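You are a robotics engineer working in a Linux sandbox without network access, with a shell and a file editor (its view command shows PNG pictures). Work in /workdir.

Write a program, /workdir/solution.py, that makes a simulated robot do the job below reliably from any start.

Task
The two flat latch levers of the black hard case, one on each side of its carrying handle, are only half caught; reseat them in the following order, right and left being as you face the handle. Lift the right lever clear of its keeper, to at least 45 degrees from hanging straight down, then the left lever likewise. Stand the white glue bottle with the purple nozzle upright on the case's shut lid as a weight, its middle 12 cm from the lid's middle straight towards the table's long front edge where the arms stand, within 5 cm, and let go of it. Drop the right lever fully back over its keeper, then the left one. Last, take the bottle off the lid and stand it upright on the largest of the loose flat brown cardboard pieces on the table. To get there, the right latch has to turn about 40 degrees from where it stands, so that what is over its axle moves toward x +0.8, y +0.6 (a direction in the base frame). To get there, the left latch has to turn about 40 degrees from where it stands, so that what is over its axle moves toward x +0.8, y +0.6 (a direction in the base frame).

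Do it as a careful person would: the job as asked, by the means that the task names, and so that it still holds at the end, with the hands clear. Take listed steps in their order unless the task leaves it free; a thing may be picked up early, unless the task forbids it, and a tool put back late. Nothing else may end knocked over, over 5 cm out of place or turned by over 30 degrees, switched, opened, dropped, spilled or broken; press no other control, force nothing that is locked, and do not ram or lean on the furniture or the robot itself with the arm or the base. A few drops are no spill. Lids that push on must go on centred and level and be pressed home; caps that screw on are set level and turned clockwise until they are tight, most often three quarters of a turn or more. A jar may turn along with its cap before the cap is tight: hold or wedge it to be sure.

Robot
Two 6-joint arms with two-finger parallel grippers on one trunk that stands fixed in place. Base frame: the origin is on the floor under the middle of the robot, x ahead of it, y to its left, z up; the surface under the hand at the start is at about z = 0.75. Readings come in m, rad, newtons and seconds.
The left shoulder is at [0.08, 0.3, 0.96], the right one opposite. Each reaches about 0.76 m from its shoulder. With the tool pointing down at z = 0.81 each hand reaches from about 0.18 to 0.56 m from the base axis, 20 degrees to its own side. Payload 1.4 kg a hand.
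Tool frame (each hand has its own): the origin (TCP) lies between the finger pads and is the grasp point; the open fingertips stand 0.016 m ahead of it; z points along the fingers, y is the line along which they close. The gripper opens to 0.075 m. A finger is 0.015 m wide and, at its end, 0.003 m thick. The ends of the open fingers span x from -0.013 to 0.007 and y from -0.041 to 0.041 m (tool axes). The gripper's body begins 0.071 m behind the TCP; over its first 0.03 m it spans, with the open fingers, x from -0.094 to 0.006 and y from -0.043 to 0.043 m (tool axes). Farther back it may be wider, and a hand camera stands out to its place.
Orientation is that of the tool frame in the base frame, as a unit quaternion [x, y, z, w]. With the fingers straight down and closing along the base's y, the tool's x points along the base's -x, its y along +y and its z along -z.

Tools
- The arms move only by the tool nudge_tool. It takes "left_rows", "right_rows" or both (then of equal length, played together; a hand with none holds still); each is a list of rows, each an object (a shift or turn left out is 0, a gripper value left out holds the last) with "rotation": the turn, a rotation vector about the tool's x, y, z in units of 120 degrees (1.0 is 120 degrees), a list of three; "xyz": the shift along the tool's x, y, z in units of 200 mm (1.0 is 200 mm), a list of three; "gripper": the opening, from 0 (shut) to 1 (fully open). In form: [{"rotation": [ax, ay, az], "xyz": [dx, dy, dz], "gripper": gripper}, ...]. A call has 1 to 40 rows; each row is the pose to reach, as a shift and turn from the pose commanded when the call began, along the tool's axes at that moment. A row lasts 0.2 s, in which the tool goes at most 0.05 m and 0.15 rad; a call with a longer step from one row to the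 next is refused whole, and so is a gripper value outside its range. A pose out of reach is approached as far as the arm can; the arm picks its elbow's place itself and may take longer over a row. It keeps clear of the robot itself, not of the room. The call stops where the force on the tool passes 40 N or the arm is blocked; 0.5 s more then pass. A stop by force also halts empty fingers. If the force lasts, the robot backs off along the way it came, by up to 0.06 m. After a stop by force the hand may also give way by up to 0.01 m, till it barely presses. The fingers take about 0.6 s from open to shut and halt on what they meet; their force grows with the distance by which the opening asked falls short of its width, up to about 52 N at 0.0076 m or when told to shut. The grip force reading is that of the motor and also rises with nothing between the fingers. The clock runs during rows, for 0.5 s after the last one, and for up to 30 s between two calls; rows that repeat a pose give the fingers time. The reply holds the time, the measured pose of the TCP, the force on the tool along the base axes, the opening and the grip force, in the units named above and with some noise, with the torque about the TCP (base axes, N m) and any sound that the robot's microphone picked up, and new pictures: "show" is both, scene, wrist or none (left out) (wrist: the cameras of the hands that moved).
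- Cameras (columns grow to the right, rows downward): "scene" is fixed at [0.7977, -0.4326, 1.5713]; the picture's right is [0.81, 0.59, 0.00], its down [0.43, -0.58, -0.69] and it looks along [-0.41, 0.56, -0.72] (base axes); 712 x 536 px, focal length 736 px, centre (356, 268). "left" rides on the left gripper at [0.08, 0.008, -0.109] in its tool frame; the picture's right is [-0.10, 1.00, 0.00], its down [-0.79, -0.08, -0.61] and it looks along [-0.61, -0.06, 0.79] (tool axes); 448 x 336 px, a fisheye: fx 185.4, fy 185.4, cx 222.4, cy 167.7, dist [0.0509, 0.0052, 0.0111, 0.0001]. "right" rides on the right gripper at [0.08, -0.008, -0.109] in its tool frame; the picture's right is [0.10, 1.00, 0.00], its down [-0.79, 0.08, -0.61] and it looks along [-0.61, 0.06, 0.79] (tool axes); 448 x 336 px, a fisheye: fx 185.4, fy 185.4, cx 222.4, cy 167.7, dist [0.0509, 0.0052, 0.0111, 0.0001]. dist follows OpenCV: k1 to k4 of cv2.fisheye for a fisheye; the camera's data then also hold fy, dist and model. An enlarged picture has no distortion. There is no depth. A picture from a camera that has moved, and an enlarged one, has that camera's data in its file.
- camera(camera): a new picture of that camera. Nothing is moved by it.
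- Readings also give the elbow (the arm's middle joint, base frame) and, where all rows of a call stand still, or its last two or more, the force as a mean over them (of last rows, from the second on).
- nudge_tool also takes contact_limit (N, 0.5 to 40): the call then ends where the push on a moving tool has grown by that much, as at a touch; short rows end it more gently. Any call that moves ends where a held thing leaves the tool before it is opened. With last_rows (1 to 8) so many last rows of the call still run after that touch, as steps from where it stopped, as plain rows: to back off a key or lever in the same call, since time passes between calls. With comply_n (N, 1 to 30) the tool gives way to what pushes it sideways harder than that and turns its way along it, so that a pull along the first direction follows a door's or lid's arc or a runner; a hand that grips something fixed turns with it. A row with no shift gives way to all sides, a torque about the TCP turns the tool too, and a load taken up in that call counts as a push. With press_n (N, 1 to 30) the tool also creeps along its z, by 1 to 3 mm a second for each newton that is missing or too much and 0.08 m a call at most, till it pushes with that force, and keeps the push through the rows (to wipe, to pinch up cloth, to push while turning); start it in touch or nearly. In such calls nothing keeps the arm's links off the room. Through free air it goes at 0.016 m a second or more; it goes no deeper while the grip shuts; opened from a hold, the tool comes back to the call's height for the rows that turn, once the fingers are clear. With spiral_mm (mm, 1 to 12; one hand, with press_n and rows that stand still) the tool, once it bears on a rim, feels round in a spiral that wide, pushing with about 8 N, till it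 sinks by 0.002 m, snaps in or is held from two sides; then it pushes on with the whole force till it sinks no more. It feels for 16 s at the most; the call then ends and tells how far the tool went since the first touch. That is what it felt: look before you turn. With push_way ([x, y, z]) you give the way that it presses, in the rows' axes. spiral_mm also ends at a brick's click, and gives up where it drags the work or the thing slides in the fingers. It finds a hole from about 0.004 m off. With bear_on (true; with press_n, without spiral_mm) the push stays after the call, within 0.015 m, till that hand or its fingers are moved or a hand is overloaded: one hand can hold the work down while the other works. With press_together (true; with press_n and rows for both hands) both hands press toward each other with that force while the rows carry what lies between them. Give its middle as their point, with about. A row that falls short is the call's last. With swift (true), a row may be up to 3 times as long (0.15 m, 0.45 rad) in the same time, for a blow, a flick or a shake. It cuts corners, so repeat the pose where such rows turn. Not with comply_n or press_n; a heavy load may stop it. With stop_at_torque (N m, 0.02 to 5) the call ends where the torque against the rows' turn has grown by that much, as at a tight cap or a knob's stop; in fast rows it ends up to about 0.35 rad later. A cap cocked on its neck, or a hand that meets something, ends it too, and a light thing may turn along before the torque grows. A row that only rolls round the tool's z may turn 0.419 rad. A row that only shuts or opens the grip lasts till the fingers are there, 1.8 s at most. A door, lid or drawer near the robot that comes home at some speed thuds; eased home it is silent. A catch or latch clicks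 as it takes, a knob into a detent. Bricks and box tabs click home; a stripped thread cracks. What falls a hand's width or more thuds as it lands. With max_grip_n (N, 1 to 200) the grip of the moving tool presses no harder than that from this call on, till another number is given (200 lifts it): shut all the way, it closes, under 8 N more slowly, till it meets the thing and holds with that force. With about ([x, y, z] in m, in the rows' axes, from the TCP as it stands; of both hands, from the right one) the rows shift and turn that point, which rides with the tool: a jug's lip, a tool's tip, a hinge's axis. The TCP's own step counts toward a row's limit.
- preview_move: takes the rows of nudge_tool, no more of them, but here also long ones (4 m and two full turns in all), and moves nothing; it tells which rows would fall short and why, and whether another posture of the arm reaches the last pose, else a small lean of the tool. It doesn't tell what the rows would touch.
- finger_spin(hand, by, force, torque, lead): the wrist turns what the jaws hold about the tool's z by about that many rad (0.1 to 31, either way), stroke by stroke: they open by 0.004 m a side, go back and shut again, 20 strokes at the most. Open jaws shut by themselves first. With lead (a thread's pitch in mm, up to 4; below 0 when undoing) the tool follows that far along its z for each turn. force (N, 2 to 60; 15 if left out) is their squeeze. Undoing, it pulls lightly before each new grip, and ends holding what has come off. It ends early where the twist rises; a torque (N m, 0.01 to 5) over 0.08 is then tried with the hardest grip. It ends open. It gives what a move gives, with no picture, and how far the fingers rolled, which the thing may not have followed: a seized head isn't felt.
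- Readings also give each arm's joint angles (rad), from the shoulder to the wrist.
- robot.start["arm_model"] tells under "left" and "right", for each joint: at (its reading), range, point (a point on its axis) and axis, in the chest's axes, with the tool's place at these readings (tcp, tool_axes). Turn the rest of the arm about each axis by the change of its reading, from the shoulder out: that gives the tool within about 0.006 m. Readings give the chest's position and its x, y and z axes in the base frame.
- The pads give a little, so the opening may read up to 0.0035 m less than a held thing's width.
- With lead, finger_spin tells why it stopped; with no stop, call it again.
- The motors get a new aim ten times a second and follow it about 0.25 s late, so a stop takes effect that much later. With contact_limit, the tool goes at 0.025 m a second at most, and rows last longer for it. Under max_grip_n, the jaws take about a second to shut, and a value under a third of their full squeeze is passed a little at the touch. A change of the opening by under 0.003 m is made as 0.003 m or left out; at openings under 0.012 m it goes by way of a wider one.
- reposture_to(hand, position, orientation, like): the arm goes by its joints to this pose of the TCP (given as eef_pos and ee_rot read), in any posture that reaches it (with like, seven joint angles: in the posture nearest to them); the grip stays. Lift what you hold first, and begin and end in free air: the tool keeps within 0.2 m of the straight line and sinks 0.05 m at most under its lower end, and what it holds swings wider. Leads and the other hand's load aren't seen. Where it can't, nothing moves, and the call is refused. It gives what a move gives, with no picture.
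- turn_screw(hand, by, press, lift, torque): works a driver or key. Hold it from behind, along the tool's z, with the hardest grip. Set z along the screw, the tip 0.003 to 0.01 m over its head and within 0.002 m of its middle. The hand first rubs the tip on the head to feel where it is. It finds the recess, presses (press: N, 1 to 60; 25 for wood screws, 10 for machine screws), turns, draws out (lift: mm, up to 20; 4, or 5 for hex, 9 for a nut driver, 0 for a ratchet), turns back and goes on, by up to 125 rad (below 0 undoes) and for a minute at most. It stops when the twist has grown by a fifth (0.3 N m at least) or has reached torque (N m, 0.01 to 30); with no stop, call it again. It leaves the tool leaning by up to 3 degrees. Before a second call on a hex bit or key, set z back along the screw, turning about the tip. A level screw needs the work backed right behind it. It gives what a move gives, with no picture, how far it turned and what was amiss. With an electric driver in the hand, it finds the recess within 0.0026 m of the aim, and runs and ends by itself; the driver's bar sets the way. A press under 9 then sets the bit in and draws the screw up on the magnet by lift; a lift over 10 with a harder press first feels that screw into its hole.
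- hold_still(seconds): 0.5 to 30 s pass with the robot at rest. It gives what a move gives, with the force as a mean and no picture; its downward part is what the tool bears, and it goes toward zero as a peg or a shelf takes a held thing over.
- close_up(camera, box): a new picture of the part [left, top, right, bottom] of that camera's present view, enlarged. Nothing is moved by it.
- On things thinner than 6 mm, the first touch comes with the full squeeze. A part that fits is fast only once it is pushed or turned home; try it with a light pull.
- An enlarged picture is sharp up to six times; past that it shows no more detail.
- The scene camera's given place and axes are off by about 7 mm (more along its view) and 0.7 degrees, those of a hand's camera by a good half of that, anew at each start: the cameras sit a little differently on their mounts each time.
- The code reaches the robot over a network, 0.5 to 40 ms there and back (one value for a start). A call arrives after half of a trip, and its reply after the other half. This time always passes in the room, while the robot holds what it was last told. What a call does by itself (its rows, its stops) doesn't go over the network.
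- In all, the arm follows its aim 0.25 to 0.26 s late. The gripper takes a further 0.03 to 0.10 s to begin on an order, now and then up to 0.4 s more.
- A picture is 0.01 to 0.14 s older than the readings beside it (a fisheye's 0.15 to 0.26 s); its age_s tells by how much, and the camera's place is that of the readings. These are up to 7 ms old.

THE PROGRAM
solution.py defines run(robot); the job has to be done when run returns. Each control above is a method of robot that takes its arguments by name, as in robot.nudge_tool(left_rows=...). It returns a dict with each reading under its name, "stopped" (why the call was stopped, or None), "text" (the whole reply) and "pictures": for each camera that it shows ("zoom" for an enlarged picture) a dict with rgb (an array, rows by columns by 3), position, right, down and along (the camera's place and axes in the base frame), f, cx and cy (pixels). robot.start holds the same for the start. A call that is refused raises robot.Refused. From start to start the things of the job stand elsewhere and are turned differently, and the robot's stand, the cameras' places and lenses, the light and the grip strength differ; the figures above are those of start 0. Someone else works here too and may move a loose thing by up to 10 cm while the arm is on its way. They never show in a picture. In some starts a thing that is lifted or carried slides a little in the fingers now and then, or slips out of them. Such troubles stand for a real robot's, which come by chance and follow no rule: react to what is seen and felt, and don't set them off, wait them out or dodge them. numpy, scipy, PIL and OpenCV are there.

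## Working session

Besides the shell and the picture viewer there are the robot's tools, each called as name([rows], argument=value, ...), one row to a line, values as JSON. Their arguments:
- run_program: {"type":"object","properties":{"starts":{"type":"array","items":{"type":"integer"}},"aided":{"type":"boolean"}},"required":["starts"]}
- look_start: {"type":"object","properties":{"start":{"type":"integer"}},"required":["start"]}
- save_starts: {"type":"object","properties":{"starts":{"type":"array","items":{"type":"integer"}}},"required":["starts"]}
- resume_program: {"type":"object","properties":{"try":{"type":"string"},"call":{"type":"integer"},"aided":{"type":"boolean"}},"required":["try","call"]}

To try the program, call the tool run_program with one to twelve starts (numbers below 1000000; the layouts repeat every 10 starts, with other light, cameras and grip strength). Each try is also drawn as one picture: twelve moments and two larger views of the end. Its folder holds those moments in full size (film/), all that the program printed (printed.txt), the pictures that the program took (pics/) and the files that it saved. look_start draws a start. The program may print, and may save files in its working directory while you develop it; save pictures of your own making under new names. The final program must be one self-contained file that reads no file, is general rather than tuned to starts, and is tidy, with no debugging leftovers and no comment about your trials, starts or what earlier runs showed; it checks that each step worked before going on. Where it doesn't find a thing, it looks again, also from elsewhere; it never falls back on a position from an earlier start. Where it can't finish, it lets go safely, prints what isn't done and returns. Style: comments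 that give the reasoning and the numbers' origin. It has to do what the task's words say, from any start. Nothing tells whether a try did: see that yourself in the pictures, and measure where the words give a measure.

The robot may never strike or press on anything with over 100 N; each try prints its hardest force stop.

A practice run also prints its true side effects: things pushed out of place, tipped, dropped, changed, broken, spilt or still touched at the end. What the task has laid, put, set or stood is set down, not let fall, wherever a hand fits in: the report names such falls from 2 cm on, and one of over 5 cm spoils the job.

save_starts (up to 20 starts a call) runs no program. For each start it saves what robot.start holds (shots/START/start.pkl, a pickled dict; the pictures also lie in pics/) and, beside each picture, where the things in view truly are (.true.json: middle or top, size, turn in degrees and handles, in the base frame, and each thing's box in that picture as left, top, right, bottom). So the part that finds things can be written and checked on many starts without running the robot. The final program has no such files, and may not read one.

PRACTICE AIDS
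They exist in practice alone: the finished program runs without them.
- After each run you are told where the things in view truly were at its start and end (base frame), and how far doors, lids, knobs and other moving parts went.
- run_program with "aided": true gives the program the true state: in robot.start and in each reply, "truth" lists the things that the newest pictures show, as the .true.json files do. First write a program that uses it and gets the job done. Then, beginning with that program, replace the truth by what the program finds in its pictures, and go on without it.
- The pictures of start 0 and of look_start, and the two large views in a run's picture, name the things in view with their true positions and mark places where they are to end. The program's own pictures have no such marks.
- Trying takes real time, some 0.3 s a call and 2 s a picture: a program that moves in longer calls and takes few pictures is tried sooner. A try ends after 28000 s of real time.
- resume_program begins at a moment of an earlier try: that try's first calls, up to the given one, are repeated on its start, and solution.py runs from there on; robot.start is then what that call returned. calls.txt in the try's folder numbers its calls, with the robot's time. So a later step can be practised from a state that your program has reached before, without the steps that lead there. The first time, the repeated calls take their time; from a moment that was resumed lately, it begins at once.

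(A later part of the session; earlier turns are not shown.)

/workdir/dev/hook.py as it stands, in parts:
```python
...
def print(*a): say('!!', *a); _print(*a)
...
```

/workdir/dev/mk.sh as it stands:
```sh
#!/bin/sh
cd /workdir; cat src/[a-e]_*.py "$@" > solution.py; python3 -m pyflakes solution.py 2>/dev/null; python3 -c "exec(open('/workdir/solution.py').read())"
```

run_program(starts=[200,311,422,533,644,755,866,977,1088,1199])

```text
start 200: the program ran to its end; ended at 208 s after 128 calls; force stops 0; side effects: none; picture: runs/029_start200/film.png
truly, at the start (base frame, m): right latch middle [0.686, -0.058, 0.86], turned to 19.6 degrees (shut 0.0, open 70.0); left latch middle [0.553, 0.132, 0.86], turned to 19.6 degrees (shut 0.0, open 70.0); glue bottle middle [0.47, -0.139, 0.837], turned -101.0 degrees; case lid middle [0.769, 0.142, 0.898], turned to 0.4 degrees (shut 0.0, open 112.0); cardboard sheet middle [0.305, 0.034, 0.751], turned 157.0 degrees; pencil middle [0.48, 0.34, 0.754], turned -70.0 degrees; cardboard offcut middle [0.471, 0.521, 0.751], turned -130.0 degrees; pen pot middle [0.61, 0.46, 0.799], turned -90.0 degrees; cardboard offcut middle [0.391, 0.619, 0.751], turned -65.0 degrees; carrying handle middle [0.627, 0.042, 0.793], turned to 0.0 degrees (shut 0.0, open 90.0); wooden ball middle [0.724, -0.192, 0.778], turned -90.0 degrees; eraser middle [0.515, 0.635, 0.756], turned -105.0 degrees; mug middle [0.63, 0.62, 0.797], turned 40.0 degrees; case computer middle [0.771, 0.143, 0.806], turned -55.0 degrees; wooden ball middle [0.805, -0.407, 0.86], turned 89.0 degrees; craft stick middle [0.495, -0.7, 0.751], turned -78.0 degrees
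truly, at the end (base frame, m): right latch middle [0.693, -0.054, 0.856], turned to -0.0 degrees (shut 0.0, open 70.0); left latch middle [0.559, 0.137, 0.856], turned to -0.0 degrees (shut 0.0, open 70.0); glue bottle middle [0.314, 0.03, 0.84], turned -91.0 degrees; case lid middle [0.769, 0.142, 0.898], turned to 0.2 degrees (shut 0.0, open 112.0); cardboard sheet middle [0.305, 0.034, 0.751], turned 157.0 degrees; cardboard offcut middle [0.391, 0.619, 0.751], turned -65.0 degrees; cardboard offcut middle [0.471, 0.521, 0.751], turned -130.0 degrees; pencil middle [0.48, 0.34, 0.754], turned -70.0 degrees; eraser middle [0.515, 0.635, 0.756], turned -105.0 degrees; craft stick middle [0.495, -0.7, 0.751], turned -78.0 degrees; pen pot middle [0.61, 0.46, 0.799], turned -90.0 degrees; mug middle [0.63, 0.62, 0.797], turned 40.0 degrees
truly, parts that move: right latch turns from 0 (shut) to 70 (open) degrees: 19.6 at the start, -0 to 56.5 on the way, -0 at the end; left latch turns from 0 (shut) to 70 (open) degrees: 19.6 at the start, -0 to 61.2 on the way, -0 at the end; case lid turns from 0 (shut) to 112 (open) degrees: 0.4 at the start, 0.2 to 0.5 on the way, 0.2 at the end; carrying handle turns from 0 (shut) to 90 (open) degrees: 0 at the start, 0 to 0 on the way, -0 at the end
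The job is done.

start 311: the program ran to its end; ended at 511 s after 320 calls; force stops 0; side effects: none; picture: runs/029_start311/film.png
truly, at the start (base frame, m): right latch middle [0.736, -0.008, 0.86], turned to 19.6 degrees (shut 0.0, open 70.0); left latch middle [0.603, 0.182, 0.86], turned to 19.6 degrees (shut 0.0, open 70.0); glue bottle middle [0.513, -0.086, 0.837], turned -48.0 degrees; case lid middle [0.819, 0.192, 0.898], turned to 0.4 degrees (shut 0.0, open 112.0); cardboard sheet middle [0.37, 0.197, 0.751], turned -70.0 degrees; pencil middle [0.53, 0.39, 0.754], turned -70.0 degrees; cardboard offcut middle [0.521, 0.571, 0.751], turned -130.0 degrees; pen pot middle [0.66, 0.51, 0.799], turned -90.0 degrees; carrying handle middle [0.677, 0.092, 0.793], turned to 0.0 degrees (shut 0.0, open 90.0); cardboard offcut middle [0.441, 0.669, 0.751], turned -65.0 degrees; craft stick middle [0.545, -0.65, 0.751], turned -78.0 degrees; wooden ball middle [0.774, -0.142, 0.778], turned -90.0 degrees; eraser middle [0.565, 0.685, 0.756], turned -105.0 degrees; case computer middle [0.821, 0.193, 0.806], turned -55.0 degrees
truly, at the end (base frame, m): right latch middle [0.743, -0.004, 0.856], turned to 0.0 degrees (shut 0.0, open 70.0); left latch middle [0.595, 0.177, 0.87], turned to 56.6 degrees (shut 0.0, open 70.0); glue bottle middle [0.705, 0.191, 0.997], turned -11.0 degrees; case lid middle [0.819, 0.192, 0.898], turned to 0.2 degrees (shut 0.0, open 112.0); cardboard sheet middle [0.37, 0.197, 0.751], turned -70.0 degrees; cardboard offcut middle [0.441, 0.669, 0.751], turned -65.0 degrees; cardboard offcut middle [0.521, 0.571, 0.751], turned -130.0 degrees; pencil middle [0.53, 0.39, 0.754], turned -70.0 degrees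; craft stick middle [0.545, -0.65, 0.751], turned -78.0 degrees
truly, parts that move: right latch turns from 0 (shut) to 70 (open) degrees: 19.6 at the start, 0 to 53.7 on the way, 0 at the end; left latch turns from 0 (shut) to 70 (open) degrees: 19.6 at the start, 18.7 to 56.8 on the way, 56.6 at the end; case lid turns from 0 (shut) to 112 (open) degrees: 0.4 at the start, 0.1 to 0.5 on the way, 0.2 at the end; carrying handle turns from 0 (shut) to 90 (open) degrees: 0 at the start, 0 to 0 on the way, -0 at the end
Setback in 'lift the right lever': stopped in row 5 (left hand): the held thing left the tool
Setback in 'stand the bottle on the lid': stopped in row 4 (left hand): the held thing left the tool
Setback in 'drop the right lever': stopped in row 1 (right hand): the arm was blocked (hand on something outside)
Setback in 'drop the right lever': stopped in row 1 (right hand): the arm was blocked (hand on something outside)
Setback in 'drop the right lever': stopped in row 1 (right hand): the arm was blocked (hand on something outside)
Setback in 'drop the right lever': stopped in row 1 (right hand): the arm was blocked (hand on something outside)
Setback in 'drop the right lever': stopped in row 1 (right hand): the arm was blocked (hand on something outside)
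Setback in 'drop the right lever': stopped in row 1 (right hand): the arm was blocked (hand on something outside)
Setback in 'drop the right lever': stopped in row 1 (right hand): the arm was blocked (hand on something outside)
Not done: drop the right lever; drop the left lever; stand the bottle on the cardboard

start 422: the program ran to its end; ended at 192 s after 127 calls; force stops 0; side effects: none; picture: runs/029_start422/film.png
truly, at the start (base frame, m): right latch middle [0.686, -0.058, 0.86], turned to 19.6 degrees (shut 0.0, open 70.0); left latch middle [0.553, 0.132, 0.86], turned to 19.6 degrees (shut 0.0, open 70.0); glue bottle middle [0.478, -0.051, 0.837], turned -91.0 degrees; case lid middle [0.769, 0.142, 0.898], turned to 0.4 degrees (shut 0.0, open 112.0); cardboard sheet middle [0.36, 0.166, 0.751], turned -25.0 degrees; pencil middle [0.48, 0.34, 0.754], turned -70.0 degrees; cardboard offcut middle [0.471, 0.521, 0.751], turned -130.0 degrees; pen pot middle [0.61, 0.46, 0.799], turned -90.0 degrees; cardboard offcut middle [0.391, 0.619, 0.751], turned -65.0 degrees; carrying handle middle [0.627, 0.042, 0.793], turned to 0.0 degrees (shut 0.0, open 90.0); wooden ball middle [0.724, -0.192, 0.778], turned -90.0 degrees; eraser middle [0.515, 0.635, 0.756], turned -105.0 degrees; mug middle [0.63, 0.62, 0.797], turned 40.0 degrees; case computer middle [0.771, 0.143, 0.806], turned -55.0 degrees; wooden ball middle [0.805, -0.407, 0.86], turned 89.0 degrees; craft stick middle [0.495, -0.7, 0.751], turned -78.0 degrees
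truly, at the end (base frame, m): right latch middle [0.693, -0.054, 0.856], turned to -0.0 degrees (shut 0.0, open 70.0); left latch middle [0.559, 0.137, 0.856], turned to -0.0 degrees (shut 0.0, open 70.0); glue bottle middle [0.366, 0.168, 0.84], turned -55.0 degrees; case lid middle [0.769, 0.142, 0.898], turned to 0.2 degrees (shut 0.0, open 112.0); cardboard sheet middle [0.36, 0.166, 0.751], turned -24.0 degrees; cardboard offcut middle [0.391, 0.619, 0.751], turned -65.0 degrees; cardboard offcut middle [0.471, 0.521, 0.751], turned -130.0 degrees; pencil middle [0.48, 0.34, 0.754], turned -70.0 degrees; eraser middle [0.515, 0.635, 0.756], turned -105.0 degrees; craft stick middle [0.495, -0.7, 0.751], turned -78.0 degrees; pen pot middle [0.61, 0.46, 0.799], turned -90.0 degrees; mug middle [0.63, 0.62, 0.797], turned 40.0 degrees
truly, parts that move: right latch turns from 0 (shut) to 70 (open) degrees: 19.6 at the start, -0 to 57.1 on the way, -0 at the end; left latch turns from 0 (shut) to 70 (open) degrees: 19.6 at the start, -0 to 54.9 on the way, -0 at the end; case lid turns from 0 (shut) to 112 (open) degrees: 0.4 at the start, 0.1 to 0.5 on the way, 0.2 at the end; carrying handle turns from 0 (shut) to 90 (open) degrees: 0 at the start, 0 to 0 on the way, -0 at the end
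The job is done.

start 533: the program ran to its end; ended at 207 s after 126 calls; force stops 0; side effects: none; picture: runs/029_start533/film.png
truly, at the start (base frame, m): right latch middle [0.686, -0.058, 0.86], turned to 19.6 degrees (shut 0.0, open 70.0); left latch middle [0.553, 0.132, 0.86], turned to 19.6 degrees (shut 0.0, open 70.0); glue bottle middle [0.466, -0.081, 0.837], turned 88.0 degrees; case lid middle [0.769, 0.142, 0.898], turned to 0.4 degrees (shut 0.0, open 112.0); cardboard sheet middle [0.407, 0.131, 0.751], turned -1.0 degrees; pencil middle [0.48, 0.34, 0.754], turned -70.0 degrees; cardboard offcut middle [0.471, 0.521, 0.751], turned -130.0 degrees; pen pot middle [0.61, 0.46, 0.799], turned -90.0 degrees; cardboard offcut middle [0.391, 0.619, 0.751], turned -65.0 degrees; carrying handle middle [0.627, 0.042, 0.793], turned to 0.0 degrees (shut 0.0, open 90.0); wooden ball middle [0.724, -0.192, 0.778], turned -90.0 degrees; eraser middle [0.515, 0.635, 0.756], turned -105.0 degrees; mug middle [0.63, 0.62, 0.797], turned 40.0 degrees; case computer middle [0.771, 0.143, 0.806], turned -55.0 degrees; wooden ball middle [0.805, -0.407, 0.86], turned 89.0 degrees; craft stick middle [0.495, -0.7, 0.751], turned -78.0 degrees
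truly, at the end (base frame, m): right latch middle [0.693, -0.054, 0.856], turned to -0.0 degrees (shut 0.0, open 70.0); left latch middle [0.559, 0.137, 0.856], turned to -0.0 degrees (shut 0.0, open 70.0); glue bottle middle [0.408, 0.132, 0.84], turned 118.0 degrees; case lid middle [0.769, 0.142, 0.898], turned to 0.2 degrees (shut 0.0, open 112.0); cardboard sheet middle [0.407, 0.131, 0.751], turned -1.0 degrees; cardboard offcut middle [0.391, 0.619, 0.751], turned -65.0 degrees; cardboard offcut middle [0.471, 0.521, 0.751], turned -130.0 degrees; pencil middle [0.48, 0.34, 0.754], turned -70.0 degrees; eraser middle [0.515, 0.635, 0.756], turned -105.0 degrees; craft stick middle [0.495, -0.7, 0.751], turned -78.0 degrees; pen pot middle [0.61, 0.46, 0.799], turned -90.0 degrees; mug middle [0.63, 0.62, 0.797], turned 40.0 degrees
truly, parts that move: right latch turns from 0 (shut) to 70 (open) degrees: 19.6 at the start, -0 to 56.5 on the way, -0 at the end; left latch turns from 0 (shut) to 70 (open) degrees: 19.6 at the start, -0 to 65.7 on the way, -0 at the end; case lid turns from 0 (shut) to 112 (open) degrees: 0.4 at the start, 0.1 to 0.5 on the way, 0.2 at the end; carrying handle turns from 0 (shut) to 90 (open) degrees: 0 at the start, 0 to 0 on the way, -0 at the end
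The job is done.

start 644: the program ran to its end; ended at 201 s after 128 calls; force stops 0; side effects: none; picture: runs/029_start644/film.png
truly, at the start (base frame, m): right latch middle [0.686, -0.058, 0.86], turned to 19.6 degrees (shut 0.0, open 70.0); left latch middle [0.553, 0.132, 0.86], turned to 19.6 degrees (shut 0.0, open 70.0); glue bottle middle [0.47, -0.12, 0.837], turned -90.0 degrees; case lid middle [0.769, 0.142, 0.898], turned to 0.4 degrees (shut 0.0, open 112.0); cardboard sheet middle [0.377, 0.081, 0.751], turned -127.0 degrees; pencil middle [0.48, 0.34, 0.754], turned -70.0 degrees; cardboard offcut middle [0.471, 0.521, 0.751], turned -130.0 degrees; pen pot middle [0.61, 0.46, 0.799], turned -90.0 degrees; cardboard offcut middle [0.391, 0.619, 0.751], turned -65.0 degrees; carrying handle middle [0.627, 0.042, 0.793], turned to 0.0 degrees (shut 0.0, open 90.0); wooden ball middle [0.724, -0.192, 0.778], turned -90.0 degrees; eraser middle [0.515, 0.635, 0.756], turned -105.0 degrees; mug middle [0.63, 0.62, 0.797], turned 40.0 degrees; case computer middle [0.771, 0.143, 0.806], turned -55.0 degrees; wooden ball middle [0.805, -0.407, 0.86], turned 89.0 degrees; craft stick middle [0.495, -0.7, 0.751], turned -78.0 degrees
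truly, at the end (base frame, m): right latch middle [0.693, -0.054, 0.856], turned to -0.0 degrees (shut 0.0, open 70.0); left latch middle [0.559, 0.137, 0.856], turned to -0.0 degrees (shut 0.0, open 70.0); glue bottle middle [0.378, 0.081, 0.84], turned -68.0 degrees; case lid middle [0.769, 0.142, 0.898], turned to 0.2 degrees (shut 0.0, open 112.0); cardboard sheet middle [0.377, 0.081, 0.751], turned -127.0 degrees; cardboard offcut middle [0.391, 0.619, 0.751], turned -65.0 degrees; cardboard offcut middle [0.471, 0.521, 0.751], turned -130.0 degrees; pencil middle [0.48, 0.34, 0.754], turned -70.0 degrees; eraser middle [0.515, 0.635, 0.756], turned -105.0 degrees; craft stick middle [0.495, -0.7, 0.751], turned -78.0 degrees; pen pot middle [0.61, 0.46, 0.799], turned -90.0 degrees
truly, parts that move: right latch turns from 0 (shut) to 70 (open) degrees: 19.6 at the start, -0 to 56.8 on the way, -0 at the end; left latch turns from 0 (shut) to 70 (open) degrees: 19.6 at the start, -0 to 60.7 on the way, -0 at the end; case lid turns from 0 (shut) to 112 (open) degrees: 0.4 at the start, 0.1 to 0.5 on the way, 0.2 at the end; carrying handle turns from 0 (shut) to 90 (open) degrees: 0 at the start, 0 to 0 on the way, -0 at the end
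The job is done.

start 755: the program ran to its end; ended at 192 s after 122 calls; force stops 0; side effects: none; picture: runs/029_start755/film.png
truly, at the start (base frame, m): right latch middle [0.686, -0.108, 0.86], turned to 19.6 degrees (shut 0.0, open 70.0); left latch middle [0.553, 0.082, 0.86], turned to 19.6 degrees (shut 0.0, open 70.0); glue bottle middle [0.463, -0.164, 0.837], turned -168.0 degrees; case lid middle [0.769, 0.092, 0.898], turned to 0.4 degrees (shut 0.0, open 112.0); cardboard sheet middle [0.321, -0.047, 0.751], turned -54.0 degrees; pencil middle [0.48, 0.29, 0.754], turned -70.0 degrees; cardboard offcut middle [0.471, 0.471, 0.751], turned -130.0 degrees; pen pot middle [0.61, 0.41, 0.799], turned -90.0 degrees; cardboard offcut middle [0.391, 0.569, 0.751], turned -65.0 degrees; eraser middle [0.515, 0.585, 0.756], turned -105.0 degrees; wooden ball middle [0.724, -0.242, 0.778], turned -90.0 degrees; mug middle [0.63, 0.57, 0.797], turned 40.0 degrees; carrying handle middle [0.627, -0.008, 0.793], turned to 0.0 degrees (shut 0.0, open 90.0); wooden ball middle [0.805, -0.457, 0.86], turned 89.0 degrees; case computer middle [0.771, 0.093, 0.806], turned -55.0 degrees
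truly, at the end (base frame, m): right latch middle [0.693, -0.104, 0.856], turned to -0.0 degrees (shut 0.0, open 70.0); left latch middle [0.559, 0.087, 0.856], turned to -0.0 degrees (shut 0.0, open 70.0); glue bottle middle [0.323, -0.055, 0.84], turned 114.0 degrees; case lid middle [0.769, 0.092, 0.898], turned to 0.2 degrees (shut 0.0, open 112.0); cardboard sheet middle [0.321, -0.048, 0.751], turned -54.0 degrees; pencil middle [0.48, 0.29, 0.754], turned -70.0 degrees; craft stick middle [0.495, -0.75, 0.751], turned -78.0 degrees; pen pot middle [0.61, 0.41, 0.799], turned -90.0 degrees
truly, parts that move: right latch turns from 0 (shut) to 70 (open) degrees: 19.6 at the start, -0 to 57.7 on the way, -0 at the end; left latch turns from 0 (shut) to 70 (open) degrees: 19.6 at the start, -0 to 53.7 on the way, -0 at the end; case lid turns from 0 (shut) to 112 (open) degrees: 0.4 at the start, 0.1 to 0.5 on the way, 0.2 at the end; carrying handle turns from 0 (shut) to 90 (open) degrees: 0 at the start, 0 to 0 on the way, -0 at the end
The job is done.

start 866: the program ran to its end; ended at 207 s after 125 calls; force stops 0; side effects: none; picture: runs/029_start866/film.png
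truly, at the start (base frame, m): right latch middle [0.686, -0.058, 0.86], turned to 19.6 degrees (shut 0.0, open 70.0); left latch middle [0.553, 0.132, 0.86], turned to 19.6 degrees (shut 0.0, open 70.0); glue bottle middle [0.47, -0.12, 0.837], turned -90.0 degrees; case lid middle [0.769, 0.142, 0.898], turned to 0.4 degrees (shut 0.0, open 112.0); cardboard sheet middle [0.288, 0.067, 0.751], turned -136.0 degrees; pencil middle [0.48, 0.34, 0.754], turned -70.0 degrees; cardboard offcut middle [0.471, 0.521, 0.751], turned -130.0 degrees; pen pot middle [0.61, 0.46, 0.799], turned -90.0 degrees; cardboard offcut middle [0.391, 0.619, 0.751], turned -65.0 degrees; carrying handle middle [0.627, 0.042, 0.793], turned to 0.0 degrees (shut 0.0, open 90.0); wooden ball middle [0.724, -0.192, 0.778], turned -90.0 degrees; eraser middle [0.515, 0.635, 0.756], turned -105.0 degrees; mug middle [0.63, 0.62, 0.797], turned 40.0 degrees; case computer middle [0.771, 0.143, 0.806], turned -55.0 degrees; wooden ball middle [0.805, -0.407, 0.86], turned 89.0 degrees; craft stick middle [0.495, -0.7, 0.751], turned -78.0 degrees
truly, at the end (base frame, m): right latch middle [0.693, -0.054, 0.856], turned to -0.0 degrees (shut 0.0, open 70.0); left latch middle [0.559, 0.137, 0.856], turned to -0.0 degrees (shut 0.0, open 70.0); glue bottle middle [0.286, 0.062, 0.84], turned -90.0 degrees; case lid middle [0.769, 0.142, 0.898], turned to 0.2 degrees (shut 0.0, open 112.0); cardboard sheet middle [0.288, 0.067, 0.751], turned -136.0 degrees; cardboard offcut middle [0.391, 0.619, 0.751], turned -65.0 degrees; cardboard offcut middle [0.471, 0.521, 0.751], turned -130.0 degrees; eraser middle [0.515, 0.635, 0.756], turned -105.0 degrees; craft stick middle [0.495, -0.7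, 0.751], turned -78.0 degrees; pen pot middle [0.61, 0.46, 0.799], turned -90.0 degrees
truly, parts that move: right latch turns from 0 (shut) to 70 (open) degrees: 19.6 at the start, -0 to 63.8 on the way, -0 at the end; left latch turns from 0 (shut) to 70 (open) degrees: 19.6 at the start, -0 to 57.4 on the way, -0 at the end; case lid turns from 0 (shut) to 112 (open) degrees: 0.4 at the start, 0.2 to 0.5 on the way, 0.2 at the end; carrying handle turns from 0 (shut) to 90 (open) degrees: 0 at the start, 0 to 0 on the way, -0 at the end
The job is done.

start 977: the program ran to its end; ended at 213 s after 127 calls; force stops 0; side effects: none; picture: runs/029_start977/film.png
truly, at the start (base frame, m): right latch middle [0.686, -0.058, 0.86], turned to 19.6 degrees (shut 0.0, open 70.0); left latch middle [0.553, 0.132, 0.86], turned to 19.6 degrees (shut 0.0, open 70.0); glue bottle middle [0.463, -0.125, 0.837], turned -83.0 degrees; case lid middle [0.769, 0.142, 0.898], turned to 0.4 degrees (shut 0.0, open 112.0); cardboard sheet middle [0.336, 0.129, 0.751], turned 157.0 degrees; pencil middle [0.48, 0.34, 0.754], turned -70.0 degrees; cardboard offcut middle [0.471, 0.521, 0.751], turned -130.0 degrees; pen pot middle [0.61, 0.46, 0.799], turned -90.0 degrees; cardboard offcut middle [0.391, 0.619, 0.751], turned -65.0 degrees; carrying handle middle [0.627, 0.042, 0.793], turned to 0.0 degrees (shut 0.0, open 90.0); wooden ball middle [0.724, -0.192, 0.778], turned -90.0 degrees; eraser middle [0.515, 0.635, 0.756], turned -105.0 degrees; mug middle [0.63, 0.62, 0.797], turned 40.0 degrees; case computer middle [0.771, 0.143, 0.806], turned -55.0 degrees; wooden ball middle [0.805, -0.407, 0.86], turned 89.0 degrees; craft stick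 middle [0.495, -0.7, 0.751], turned -78.0 degrees
truly, at the end (base frame, m): right latch middle [0.693, -0.054, 0.856], turned to -0.0 degrees (shut 0.0, open 70.0); left latch middle [0.559, 0.137, 0.856], turned to -0.0 degrees (shut 0.0, open 70.0); glue bottle middle [0.328, 0.13, 0.84], turned -77.0 degrees; case lid middle [0.769, 0.142, 0.898], turned to 0.2 degrees (shut 0.0, open 112.0); cardboard sheet middle [0.336, 0.129, 0.751], turned 157.0 degrees; cardboard offcut middle [0.391, 0.619, 0.751], turned -65.0 degrees; cardboard offcut middle [0.471, 0.521, 0.751], turned -130.0 degrees; pencil middle [0.48, 0.34, 0.754], turned -70.0 degrees; eraser middle [0.515, 0.635, 0.756], turned -105.0 degrees; craft stick middle [0.495, -0.7, 0.751], turned -78.0 degrees; pen pot middle [0.61, 0.46, 0.799], turned -90.0 degrees; mug middle [0.63, 0.62, 0.797], turned 40.0 degrees
truly, parts that move: right latch turns from 0 (shut) to 70 (open) degrees: 19.6 at the start, -0 to 55.2 on the way, -0 at the end; left latch turns from 0 (shut) to 70 (open) degrees: 19.6 at the start, -0 to 61.8 on the way, -0 at the end; case lid turns from 0 (shut) to 112 (open) degrees: 0.4 at the start, 0 to 0.5 on the way, 0.2 at the end; carrying handle turns from 0 (shut) to 90 (open) degrees: 0 at the start, 0 to 0 on the way, -0 at the end
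The job is done.

start 1088: the program ran to its end; ended at 207 s after 133 calls; force stops 0; side effects: none; picture: runs/029_start1088/film.png
truly, at the start (base frame, m): right latch middle [0.686, -0.108, 0.86], turned to 19.6 degrees (shut 0.0, open 70.0); left latch middle [0.553, 0.082, 0.86], turned to 19.6 degrees (shut 0.0, open 70.0); glue bottle middle [0.472, -0.147, 0.837], turned 87.0 degrees; case lid middle [0.769, 0.092, 0.898], turned to 0.4 degrees (shut 0.0, open 112.0); cardboard sheet middle [0.304, 0.049, 0.751], turned -38.0 degrees; pencil middle [0.48, 0.29, 0.754], turned -70.0 degrees; cardboard offcut middle [0.471, 0.471, 0.751], turned -130.0 degrees; pen pot middle [0.61, 0.41, 0.799], turned -90.0 degrees; cardboard offcut middle [0.391, 0.569, 0.751], turned -65.0 degrees; eraser middle [0.515, 0.585, 0.756], turned -105.0 degrees; wooden ball middle [0.724, -0.242, 0.778], turned -90.0 degrees; mug middle [0.63, 0.57, 0.797], turned 40.0 degrees; carrying handle middle [0.627, -0.008, 0.793], turned to 0.0 degrees (shut 0.0, open 90.0); wooden ball middle [0.805, -0.457, 0.86], turned 89.0 degrees; case computer middle [0.771, 0.093, 0.806], turned -55.0 degrees
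truly, at the end (base frame, m): right latch middle [0.693, -0.104, 0.856], turned to 0.0 degrees (shut 0.0, open 70.0); left latch middle [0.559, 0.087, 0.856], turned to 0.0 degrees (shut 0.0, open 70.0); glue bottle middle [0.307, 0.049, 0.84], turned 85.0 degrees; case lid middle [0.769, 0.092, 0.898], turned to 0.2 degrees (shut 0.0, open 112.0); cardboard sheet middle [0.304, 0.049, 0.751], turned -38.0 degrees; cardboard offcut middle [0.391, 0.569, 0.751], turned -65.0 degrees; cardboard offcut middle [0.471, 0.471, 0.751], turned -130.0 degrees; eraser middle [0.515, 0.585, 0.756], turned -105.0 degrees; pencil middle [0.48, 0.29, 0.754], turned -70.0 degrees; pen pot middle [0.61, 0.41, 0.799], turned -90.0 degrees; craft stick middle [0.495, -0.75, 0.751], turned -78.0 degrees; mug middle [0.63, 0.57, 0.797], turned 40.0 degrees
truly, parts that move: right latch turns from 0 (shut) to 70 (open) degrees: 19.6 at the start, -0 to 70 on the way, 0 at the end; left latch turns from 0 (shut) to 70 (open) degrees: 19.6 at the start, -0 to 55.8 on the way, 0 at the end; case lid turns from 0 (shut) to 112 (open) degrees: 0.4 at the start, 0.1 to 0.5 on the way, 0.2 at the end; carrying handle turns from 0 (shut) to 90 (open) degrees: 0 at the start, 0 to 0 on the way, -0 at the end
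The job is done.

start 1199: the program ran to its end; ended at 217 s after 144 calls; force stops 0; side effects: none; picture: runs/029_start1199/film.png
truly, at the start (base frame, m): right latch middle [0.686, -0.108, 0.86], turned to 19.6 degrees (shut 0.0, open 70.0); left latch middle [0.553, 0.082, 0.86], turned to 19.6 degrees (shut 0.0, open 70.0); glue bottle middle [0.463, -0.113, 0.837], turned 84.0 degrees; case lid middle [0.769, 0.092, 0.898], turned to 0.4 degrees (shut 0.0, open 112.0); cardboard sheet middle [0.4, 0.072, 0.751], turned -56.0 degrees; pencil middle [0.48, 0.29, 0.754], turned -70.0 degrees; cardboard offcut middle [0.471, 0.471, 0.751], turned -130.0 degrees; pen pot middle [0.61, 0.41, 0.799], turned -90.0 degrees; cardboard offcut middle [0.391, 0.569, 0.751], turned -65.0 degrees; eraser middle [0.515, 0.585, 0.756], turned -105.0 degrees; wooden ball middle [0.724, -0.242, 0.778], turned -90.0 degrees; mug middle [0.63, 0.57, 0.797], turned 40.0 degrees; carrying handle middle [0.627, -0.008, 0.793], turned to 0.0 degrees (shut 0.0, open 90.0); case computer middle [0.771, 0.093, 0.806], turned -55.0 degrees; wooden ball middle [0.805, -0.457, 0.86], turned 89.0 degrees
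truly, at the end (base frame, m): right latch middle [0.693, -0.104, 0.856], turned to 0.0 degrees (shut 0.0, open 70.0); left latch middle [0.559, 0.087, 0.856], turned to -0.0 degrees (shut 0.0, open 70.0); glue bottle middle [0.403, 0.071, 0.84], turned 120.0 degrees; case lid middle [0.769, 0.092, 0.898], turned to 0.2 degrees (shut 0.0, open 112.0); cardboard sheet middle [0.4, 0.072, 0.751], turned -56.0 degrees; cardboard offcut middle [0.391, 0.569, 0.751], turned -65.0 degrees; cardboard offcut middle [0.471, 0.471, 0.751], turned -130.0 degrees; eraser middle [0.515, 0.585, 0.756], turned -105.0 degrees; pencil middle [0.48, 0.29, 0.754], turned -70.0 degrees; pen pot middle [0.61, 0.41, 0.799], turned -90.0 degrees; craft stick middle [0.495, -0.75, 0.751], turned -78.0 degrees; mug middle [0.63, 0.57, 0.797], turned 40.0 degrees
truly, parts that move: right latch turns from 0 (shut) to 70 (open) degrees: 19.6 at the start, -0 to 59.7 on the way, 0 at the end; left latch turns from 0 (shut) to 70 (open) degrees: 19.6 at the start, -0 to 56 on the way, -0 at the end; case lid turns from 0 (shut) to 112 (open) degrees: 0.4 at the start, 0.1 to 0.5 on the way, 0.2 at the end; carrying handle turns from 0 (shut) to 90 (open) degrees: 0 at the start, 0 to 0 on the way, -0 at the end
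The job is done.
```

```bash
cd /workdir/runs/029_start311; ls . film pics | head -70; wc calls.txt; cut -c1-200 calls.txt | sed -n '135,200p'
```

```text
.:
calls.txt
film
film.png
pics
printed.txt
solution.py

film:
00_0s.png
01_56s.png
02_129s.png
03_204s.png
04_266s.png
05_315s.png
06_356s.png
07_422s.png
08_431s.png
09_463s.png
10_478s.png
11_511s.png

pics:
000_left.json
000_left.png
000_right.json
000_right.png
000_scene.json
000_scene.png
001_zoom.json
001_zoom.png
003_zoom.json
003_zoom.png
005_scene.json
005_scene.png
006_zoom.json
006_zoom.png
009_zoom.json
009_zoom.png
012_scene.json
012_scene.png
015_scene.json
015_scene.png
017_left.json
017_left.png
018_scene.json
018_scene.png
020_left.json
020_left.png
027_zoom.json
027_zoom.png
029_scene.json
029_scene.png
030_zoom.json
030_zoom.png
042_scene.json
042_scene.png
043_zoom.json
043_zoom.png
044_scene.json
044_scene.png
047_scene.json
047_scene.png
049_left.json
049_left.png
051_left.json
051_left.png
058_scene.json
058_scene.png
059_zoom.json
 320 1280 6899 calls.txt
135 211.4 s nudge_tool
136 213.2 s nudge_tool
137 214.1 s nudge_tool
138 214.9 s nudge_tool
139 215.6 s nudge_tool
140 216.5 s nudge_tool
141 218.7 s nudge_tool
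142 223.7 s nudge_tool
143 223.7 s camera
144 224.2 s close_up
145 224.9 s camera
146 225.2 s camera
147 232.0 s nudge_tool
148 232.0 s camera
149 234.3 s nudge_tool
150 234.3 s close_up
151 241.3 s nudge_tool
152 242.2 s nudge_tool
153 243.2 s nudge_tool
154 243.9 s nudge_tool
155 246.8 s nudge_tool
156 247.6 s nudge_tool
157 249.1 s nudge_tool
158 250.5 s nudge_tool
159 251.2 s nudge_tool
160 252.1 s nudge_tool
161 253.5 s nudge_tool
162 254.7 s nudge_tool
163 255.7 s nudge_tool
164 256.6 s nudge_tool
165 257.7 s nudge_tool
166 257.8 s camera
167 265.1 s nudge_tool
168 265.8 s reposture_to
169 265.9 s camera
170 266.2 s camera
171 266.5 s camera
172 273.5 s nudge_tool
173 273.6 s camera
174 275.9 s nudge_tool
175 275.9 s close_up
176 282.6 s nudge_tool
177 283.5 s nudge_tool
178 284.5 s nudge_tool
179 285.2 s nudge_tool
180 288.1 s nudge_tool
181 288.9 s nudge_tool
182 290.4 s nudge_tool
183 291.6 s nudge_tool
184 292.3 s nudge_tool
185 293.4 s nudge_tool
186 294.7 s nudge_tool
187 295.8 s nudge_tool
188 296.8 s nudge_tool
189 297.9 s nudge_tool
190 299.0 s nudge_tool
191 299.1 s camera
192 306.3 s nudge_tool
193 307.1 s reposture_to
194 307.1 s camera
195 307.5 s camera
196 307.8 s camera
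197 314.8 s nudge_tool
198 314.8 s camera
199 317.1 s nudge_tool
200 317.1 s close_up
```

View /workdir/runs/029_start311/film.png

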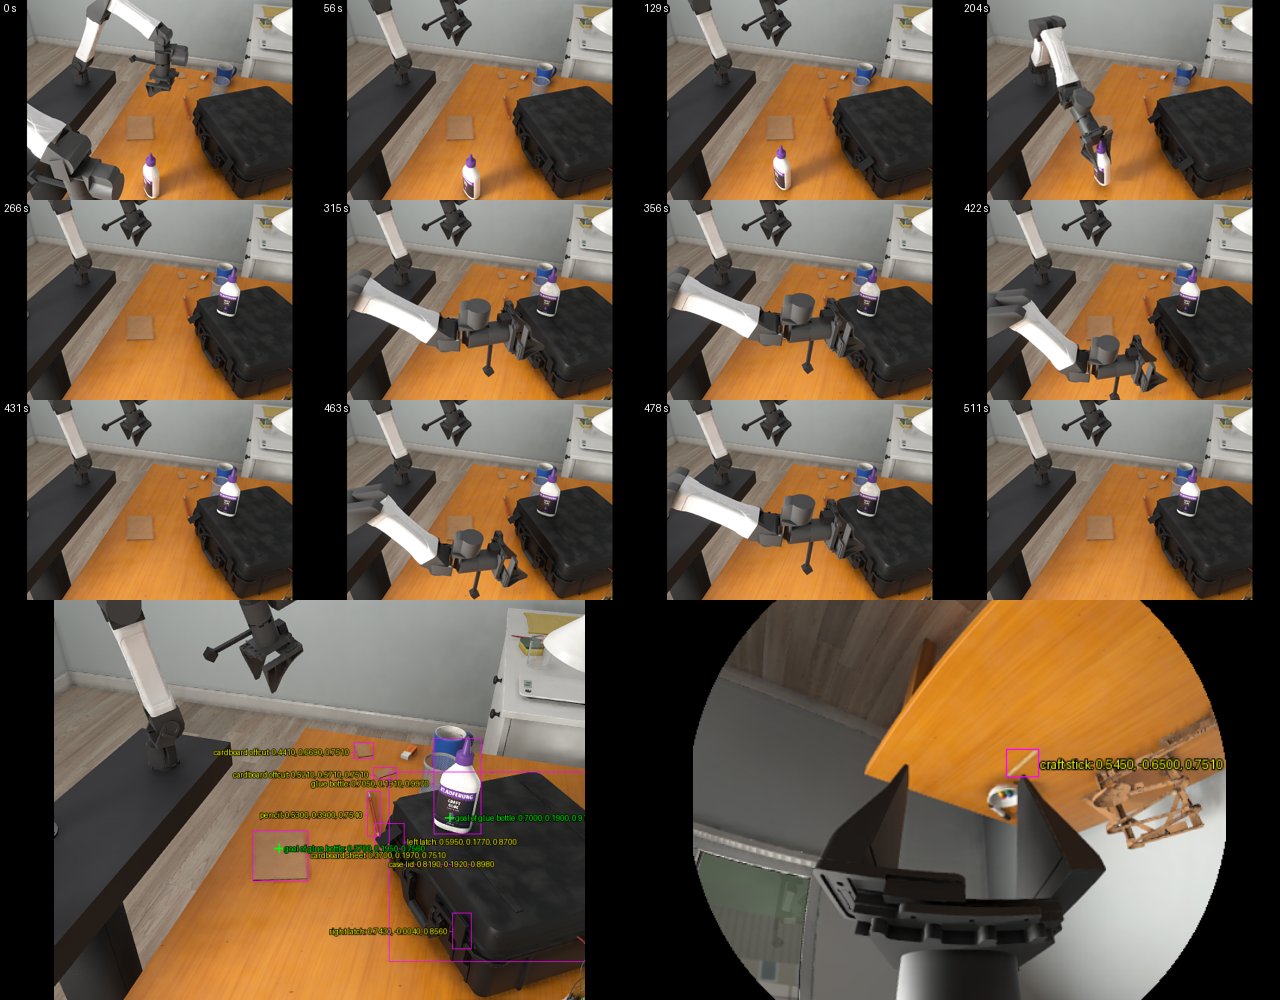

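```bash
cd /workdir; cp solution.py dev/clean_029.py; dev/mk.sh dev/hook.py; cat dev/tr.sh
```

```text
#!/bin/sh
# tr.sh run from-pattern [count]
sed -n "/$2/,\$p" /workdir/runs/$1/trace.txt | head -${3:-70} | sed 's/nose \[[^]]*\] //; s/  */ /g; s/\[ /[/g' | cut -c1-150
```

run_program(starts=[311], aided=true)

```text
start 311: the program ran to its end; ended at 246 s after 151 calls; force stops 0; side effects: none; picture: runs/030_start311/film.png
truly, at the start (base frame, m): right latch middle [0.736, -0.008, 0.86], turned to 19.6 degrees (shut 0.0, open 70.0); left latch middle [0.603, 0.182, 0.86], turned to 19.6 degrees (shut 0.0, open 70.0); glue bottle middle [0.513, -0.086, 0.837], turned -48.0 degrees; case lid middle [0.819, 0.192, 0.898], turned to 0.4 degrees (shut 0.0, open 112.0); cardboard sheet middle [0.37, 0.197, 0.751], turned -70.0 degrees; pencil middle [0.53, 0.39, 0.754], turned -70.0 degrees; cardboard offcut middle [0.521, 0.571, 0.751], turned -130.0 degrees; pen pot middle [0.66, 0.51, 0.799], turned -90.0 degrees; carrying handle middle [0.677, 0.092, 0.793], turned to 0.0 degrees (shut 0.0, open 90.0); cardboard offcut middle [0.441, 0.669, 0.751], turned -65.0 degrees; craft stick middle [0.545, -0.65, 0.751], turned -78.0 degrees; wooden ball middle [0.774, -0.142, 0.778], turned -90.0 degrees; eraser middle [0.565, 0.685, 0.756], turned -105.0 degrees; case computer middle [0.821, 0.193, 0.806], turned -55.0 degrees
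truly, at the end (base frame, m): right latch middle [0.743, -0.004, 0.856], turned to -0.0 degrees (shut 0.0, open 70.0); left latch middle [0.609, 0.187, 0.856], turned to -0.0 degrees (shut 0.0, open 70.0); glue bottle middle [0.374, 0.203, 0.84], turned -52.0 degrees; case lid middle [0.819, 0.192, 0.898], turned to 0.2 degrees (shut 0.0, open 112.0); cardboard sheet middle [0.37, 0.197, 0.751], turned -70.0 degrees; cardboard offcut middle [0.441, 0.669, 0.751], turned -65.0 degrees; cardboard offcut middle [0.521, 0.571, 0.751], turned -130.0 degrees; pencil middle [0.53, 0.39, 0.754], turned -70.0 degrees; craft stick middle [0.545, -0.65, 0.751], turned -78.0 degrees
truly, parts that move: right latch turns from 0 (shut) to 70 (open) degrees: 19.6 at the start, 0 to 52.1 on the way, -0 at the end; left latch turns from 0 (shut) to 70 (open) degrees: 19.6 at the start, -0 to 59 on the way, -0 at the end; case lid turns from 0 (shut) to 112 (open) degrees: 0.4 at the start, 0.1 to 0.5 on the way, 0.2 at the end; carrying handle turns from 0 (shut) to 90 (open) degrees: 0 at the start, 0 to 0 on the way, -0 at the end
The job is done.
```

```bash
cd /workdir; cat > solution.py <<'EOF'
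def run(robot):
    print("\n".join(l for l in robot.start["text"].splitlines() if not l.startswith(("left_", "chest")))[:900])
    print([(t["name"], t.get("now")) for t in robot.start.get("truth", []) if "latch" in t["name"]])
EOF
```

```text
(no output)
```

resume_program(try="029_start311", call=161)

```text
start 311: the program ran to its end; ended at 253 s after 0 calls; force stops 0; side effects: none; picture: runs/031_start311/film.png
truly, at the start (base frame, m): right latch middle [0.736, -0.008, 0.86], turned to 19.6 degrees (shut 0.0, open 70.0); left latch middle [0.603, 0.182, 0.86], turned to 19.6 degrees (shut 0.0, open 70.0); glue bottle middle [0.513, -0.086, 0.837], turned -48.0 degrees; case lid middle [0.819, 0.192, 0.898], turned to 0.4 degrees (shut 0.0, open 112.0); cardboard sheet middle [0.37, 0.197, 0.751], turned -70.0 degrees; pencil middle [0.53, 0.39, 0.754], turned -70.0 degrees; cardboard offcut middle [0.521, 0.571, 0.751], turned -130.0 degrees; pen pot middle [0.66, 0.51, 0.799], turned -90.0 degrees; carrying handle middle [0.677, 0.092, 0.793], turned to 0.0 degrees (shut 0.0, open 90.0); cardboard offcut middle [0.441, 0.669, 0.751], turned -65.0 degrees; craft stick middle [0.545, -0.65, 0.751], turned -78.0 degrees; wooden ball middle [0.774, -0.142, 0.778], turned -90.0 degrees; eraser middle [0.565, 0.685, 0.756], turned -105.0 degrees; case computer middle [0.821, 0.193, 0.806], turned -55.0 degrees
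truly, at the end (base frame, m): right latch middle [0.743, -0.004, 0.856], turned to 0.0 degrees (shut 0.0, open 70.0); left latch middle [0.595, 0.177, 0.87], turned to 56.7 degrees (shut 0.0, open 70.0); glue bottle middle [0.705, 0.191, 0.997], turned -11.0 degrees; case lid middle [0.819, 0.192, 0.898], turned to 0.2 degrees (shut 0.0, open 112.0); cardboard sheet middle [0.37, 0.197, 0.751], turned -70.0 degrees; carrying handle middle [0.677, 0.092, 0.793], turned to -0.0 degrees (shut 0.0, open 90.0); wooden ball middle [0.774, -0.142, 0.778], turned -90.0 degrees; green signal wire middle [0.938, 0.043, 0.838]; short black jumper wire middle [0.943, -0.02, 0.81]; short white jumper wire middle [0.941, -0.022, 0.798]; green signal wire middle [0.951, 0.04, 0.847]; short green jumper wire middle [0.947, -0.027, 0.79]; breadboard middle [0.928, -0.042, 0.762], turned -123.0 degrees; short green jumper wire middle [0.949, -0.034, 0.784]; case computer middle [0.821, 0.193, 0.806], turned -55.0 degrees; green signal wire middle [0.974, 0.062, 0.843]
truly, parts that move: right latch turns from 0 (shut) to 70 (open) degrees: 19.6 at the start, 0 to 53.7 on the way, 0 at the end; left latch turns from 0 (shut) to 70 (open) degrees: 19.6 at the start, 18.7 to 56.8 on the way, 56.7 at the end; case lid turns from 0 (shut) to 112 (open) degrees: 0.4 at the start, 0.2 to 0.5 on the way, 0.2 at the end; carrying handle turns from 0 (shut) to 90 (open) degrees: 0 at the start, 0 to 0 on the way, -0 at the end
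time: 253.5
right_eef_pos: [0.7517, -0.0121, 0.8804]
right_ee_rot: [-0.242, 0.693, 0.159, 0.66]
right_ft_force: [0.3, 0.2, 0.6]
right_ft_torque: [0.09, -0.09, -0.02]
right_width: 0.0
right_gripper_force: 0.0
right_joint angles: [0.353, 1.33, 0.0, 0.803, -0.483, 1.353, -0.115]
right_elbow: [0.319, -0.204, 1.0228]
right joints allow a turn about the tool's z of: [2.094, -1.92]
heard: click
stops so far: 1
stopped in row 1 (right hand): the arm was blocked (hand on something outside); the commanded pose is now the measured one
[]
```

```bash
cd /workdir; python3 - <<'EOF'
import glob,re,collections
rows=[]
for f in sorted(glob.glob('runs/02[3-6]_*/trace.txt')+glob.glob('runs/030*/trace.txt')):
    T=None; side=None
    for l in open(f):
        m=re.search(r'TRUTH \[([-\d., ]+)\]',l)
        if m: T=[float(x) for x in m.group(1).split(',')]
        m=re.match(r'>> (lift_lever|shut_lever) (\w+)',l)
        if m: side=m.group(2)
        m=re.match(r'\s+lever (\d+)',l)
        if m and side and T and len(T)==3: rows.append((T[side=='left'],int(m.group(1))))
b=collections.defaultdict(collections.Counter)
for t,s in rows: b[round(t/10)*10 if t<30 else 'hi'][s if t<30 else round(s-t)]+=1
for k in b: print(k,sorted(b[k].items()))
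EOF
grep -h "heard\|stopped" runs/0*/trace.txt | grep -o "heard: [a-z ,]*\|stopped in row [0-9]* ([a-z ]*): [a-z ()]*" | sed 's/row [0-9]*//' | sort | uniq -c; grep -c "" runs/030*/trace.txt; grep '!!' runs/030*/trace.txt
```

```text
20 [(18, 1), (20, 5), (22, 56), (24, 37), (26, 1)]
hi [(-33, 1), (-10, 1), (-4, 6), (-3, 11), (-2, 23), (-1, 20), (0, 23), (1, 6), (2, 8), (3, 2), (4, 1)]
0 [(0, 4), (6, 3), (8, 24), (10, 19)]
     72 heard: click
      1 heard: pop
      1 heard: snap
     16 heard: thud
      3 stopped in  (left hand): the force on the tool passed its limit at 
     24 stopped in  (left hand): the held thing left the tool
      3 stopped in  (right hand): the force on the tool passed its limit at 
276
!! The job is done.
```

```bash
cd /workdir; dev/tr.sh 030_start311 '>> shut_lever right' 32 | cut -c1-170; grep -B3 -A3 "heard" runs/030*/trace.txt | grep -o "heard.*"
```

```text
>> shut_lever right t 142.4 call 90
 survey case [688. 81. 750.] 36 bottle [704. 162. 913.] -9 sheet [375. 182. 753.] -71
 survey case [688. 81. 750.] 36 bottle [704. 162. 913.] -9 sheet [377. 183. 753.] -70
 r #93 t 150.7 p [690. -61. 998.] lag [2.1 -2.5 8. ] F [-8.2, -2.3, -0.3] w 0.075 0.0 
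 survey case [688. 81. 750.] 36 bottle [704. 162. 913.] -9 sheet [377. 183. 753.] -70
 r #95 t 153.0 p [688. -62. 867.] lag [-3.2 -0. 0.7] F [-6.2, -2.1, 3.4] w 0.075 0.0 
 [34] front 0.61 [-1.2 2.5 -1.4]
 bias right [-5.5 -13.8 18.3] [-3. -1.5 4.7]
 lever 52
 r #97 t 158.8 p [690. -63. 871.] lag [-1.5 0.5 3.4] F [-1.4, -1.1, 0.1] w 0.0 44.7 
 r #98 t 159.7 p [694. -59. 895.] lag [-2.8 -0.6 -14.7] F [0.1, -0.4, -3.3] w 0.0 44.4 
 r #99 t 160.8 p [715. -43. 895.] lag [-0.9 -1. 8.4] F [-11.5, -3.5, 2.8] w 0.0 44.8 
 r #100 t 161.5 p [716. -43. 891.] lag [-1.1 0.3 7.1] F [-11.0, -3.1, 3.3] w 0.0 44.7 
 TRUTH [12.0, 58.9, 0.3] [0.703, 0.186, 0.998] -11.0 0 [0.37, 0.197, 0.751] [0.819, 0.192, 0.898]
 r #101 t 164.5 p [732. -32. 848.] lag [1.8 -1.2 8.2] F [0.3, -0.9, 0.0] w 0.0 44.3 
 TRUTH [6.9, 58.9, 0.3] [0.703, 0.186, 0.998] -11.0 0 [0.37, 0.197, 0.751] [0.819, 0.192, 0.898]
 r #102 t 165.2 p [735. -29. 847.] lag [4.4 -5.7 15.4] F [-8.4, -4.6, 4.5] w 0.0 44.7 
 r #103 t 166.7 p [718. -38. 896.] lag [-1.7 2.1 -8.1] F [3.5, 2.5, -2.4] w 0.0 44.9 
 r #104 t 167.9 p [743. -24. 907.] lag [1.6 -1.1 11.4] F [-13.3, -5.2, 2.4] w 0.0 44.6 
 r #105 t 168.6 p [741. -24. 900.] lag [2.2 -1.2 11.6] F [-7.2, -2.0, 3.5] w 0.0 44.5 
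 TRUTH [0.0, 58.9, 0.1] [0.702, 0.186, 0.997] -11.0 0 [0.37, 0.197, 0.751] [0.819, 0.192, 0.897]
 r #106 t 169.6 p [745. -23. 894.] lag [14.5 6.1 57. ] F [-11.7, -4.4, 8.0] w 0.0 44.1 ['heard: click']
 TRUTH [-0.0, 58.9, 0.2] [0.702, 0.186, 0.997] -11.0 0 [0.37, 0.197, 0.751] [0.819, 0.192, 0.898]
 r #107 t 170.5 p [743. -24. 898.] lag [2. -0.4 -10.7] F [9.5, 4.1, -4.5] w 0.0 44.8 
 r #108 t 171.8 p [722. -38. 848.] lag [0.1 1.9 5. ] F [-9.2, -2.4, 4.2] w 0.0 44.6 
 r #109 t 173.0 p [736. -27. 849.] lag [4.3 -3.6 14. ] F [-9.3, -4.0, 3.6] w 0.0 44.6 
 r #110 t 174.3 p [689. -62. 863.] lag [-0.9 0.1 -11.7] F [7.5, 2.3, -3.5] w 0.0 44.1 
 r #111 t 175.4 p [689. -63. 864.] lag [-0.8 0. -10.8] F [5.1, 1.4, -2.1] w 0.075 0.1 
 [35] front 0.61 [1.3 -1.7 1.3]
 bias right [-6.6 -12.5 16.9] [-3.2 -1.6 4.7]
 lever 0
>> shut_lever left t 175.4 call 112
heard: click']
heard: click']
```

```bash
cd /workdir; python3 - <<'EOF'
import glob,re,collections
rows=[]
for f in sorted(glob.glob('runs/02[3-6]_*/trace.txt')+glob.glob('runs/030*/trace.txt')):
    T=None; side=None; felt=None
    for l in open(f):
        m=re.search(r'TRUTH \[([-\d., ]+)\]',l)
        if m: T=[float(x) for x in m.group(1).split(',')]
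        m=re.match(r'>> (lift_lever|shut_lever) (\w+)',l)
        if m: side=m.group(2)
        m=re.match(r'\s+felt (\S+)',l)
        if m: felt=m.group(1)
        m=re.match(r'\s+lever (\d+)',l)
        if m and felt: rows.append((int(m.group(1)),T[side=='left'],felt,side[0]+f.split('start')[1].split('/')[0])); felt=None
print(sorted(rows))
EOF
grep -h "heard: \(pop\|snap\)" runs/0*/trace.txt | cut -c1-300; grep -l "heard: \(pop\|snap\)" runs/0*/trace.txt
```

```text
[(18, 50.7, '60.4', 'r11'), (52, 50.4, '58.7', 'r21'), (52, 51.4, '59.1', 'r1001'), (52, 51.9, '56.8', 'l18'), (54, 52.1, '60.0', 'r311'), (54, 52.8, '60.0', 'r70897'), (54, 54.3, '58.6', 'l21'), (54, 54.3, '59.8', 'l15'), (54, 54.8, '61.5', 'l14'), (54, 55.0, '57.6', 'l16'), (54, 55.0, '58.9', 'l12'), (54, 55.0, '61.0', 'r13'), (54, 55.4, '60.9', 'r17'), (56, 56.0, '61.4', 'r10'), (56, 56.1, '61.4', 'r101130'), (56, 56.2, '61.7', 'l8918'), (56, 56.3, '62.2', 'r19'), (56, 56.4, '63.9', 'r6786'), (56, 56.5, '60.5', 'r91029'), (56, 56.7, '60.4', 'l70897'), (56, 56.8, '63.3', 'r2342'), (56, 57.5, '62.0', 'l20'), (56, 58.3, '64.8', 'l23'), (56, 58.5, '61.7', 'l10'), (58, 55.8, '62.3', 'r18'), (58, 57.5, '61.9', 'r23'), (58, 57.6, '60.7', 'r20'), (58, 57.8, '62.5', 'l17'), (58, 58.5, '63.9', 'r12'), (58, 58.6, '63.9', 'r22'), (58, 58.7, '62.3', 'l91029'), (58, 58.8, '62.7', 'l1001'), (58, 58.8, '63.8', 'l101130'), (58, 59.0, '61.7', 'l311'), (58, 59.1, '64.3', 'l55605'), (58, 60.0, '63.3', 'l11'), (58, 60.2, '64.4', 'l2342'), (60, 56.4, '62.5', 'r4564'), (60, 57.3, '62.6', 'r8918'), (60, 57.5, '61.9', 'r15'), (60, 58.0, '63.5', 'r14'), (60, 60.1, '65.8', 'r16'), (60, 60.2, '61.2', 'r55605'), (60, 60.2, '62.7', 'r30473'), (60, 60.6, '63.9', 'l30473'), (60, 61.7, '64.5', 'l6786'), (62, 63.2, '65.0', 'l13'), (62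, 64.1, '66.9', 'l4564'), (62, 65.2, '63.1', 'l22'), (64, 65.9, '65.7', 'l19'), (70, 70.0, '58.5', 'r11')]
  r #58 t 85.9 p [709. -47. 865.] nose [ -31.9 -120.5  112.7] lag [-0.6  0.1 -1.6] F [3.8, 1.8, -0.4] w 0.0448 0.0  ['heard: pop']
  r #59 t 87.0 p [678. -63. 868.] nose [ -66.9 -115.3  115.6] lag [-1.1  1.1 -8.4] F [5.0, 2.8, -4.1] w 0.0448 0.0  ['heard: snap']
runs/023_start11/trace.txt
```

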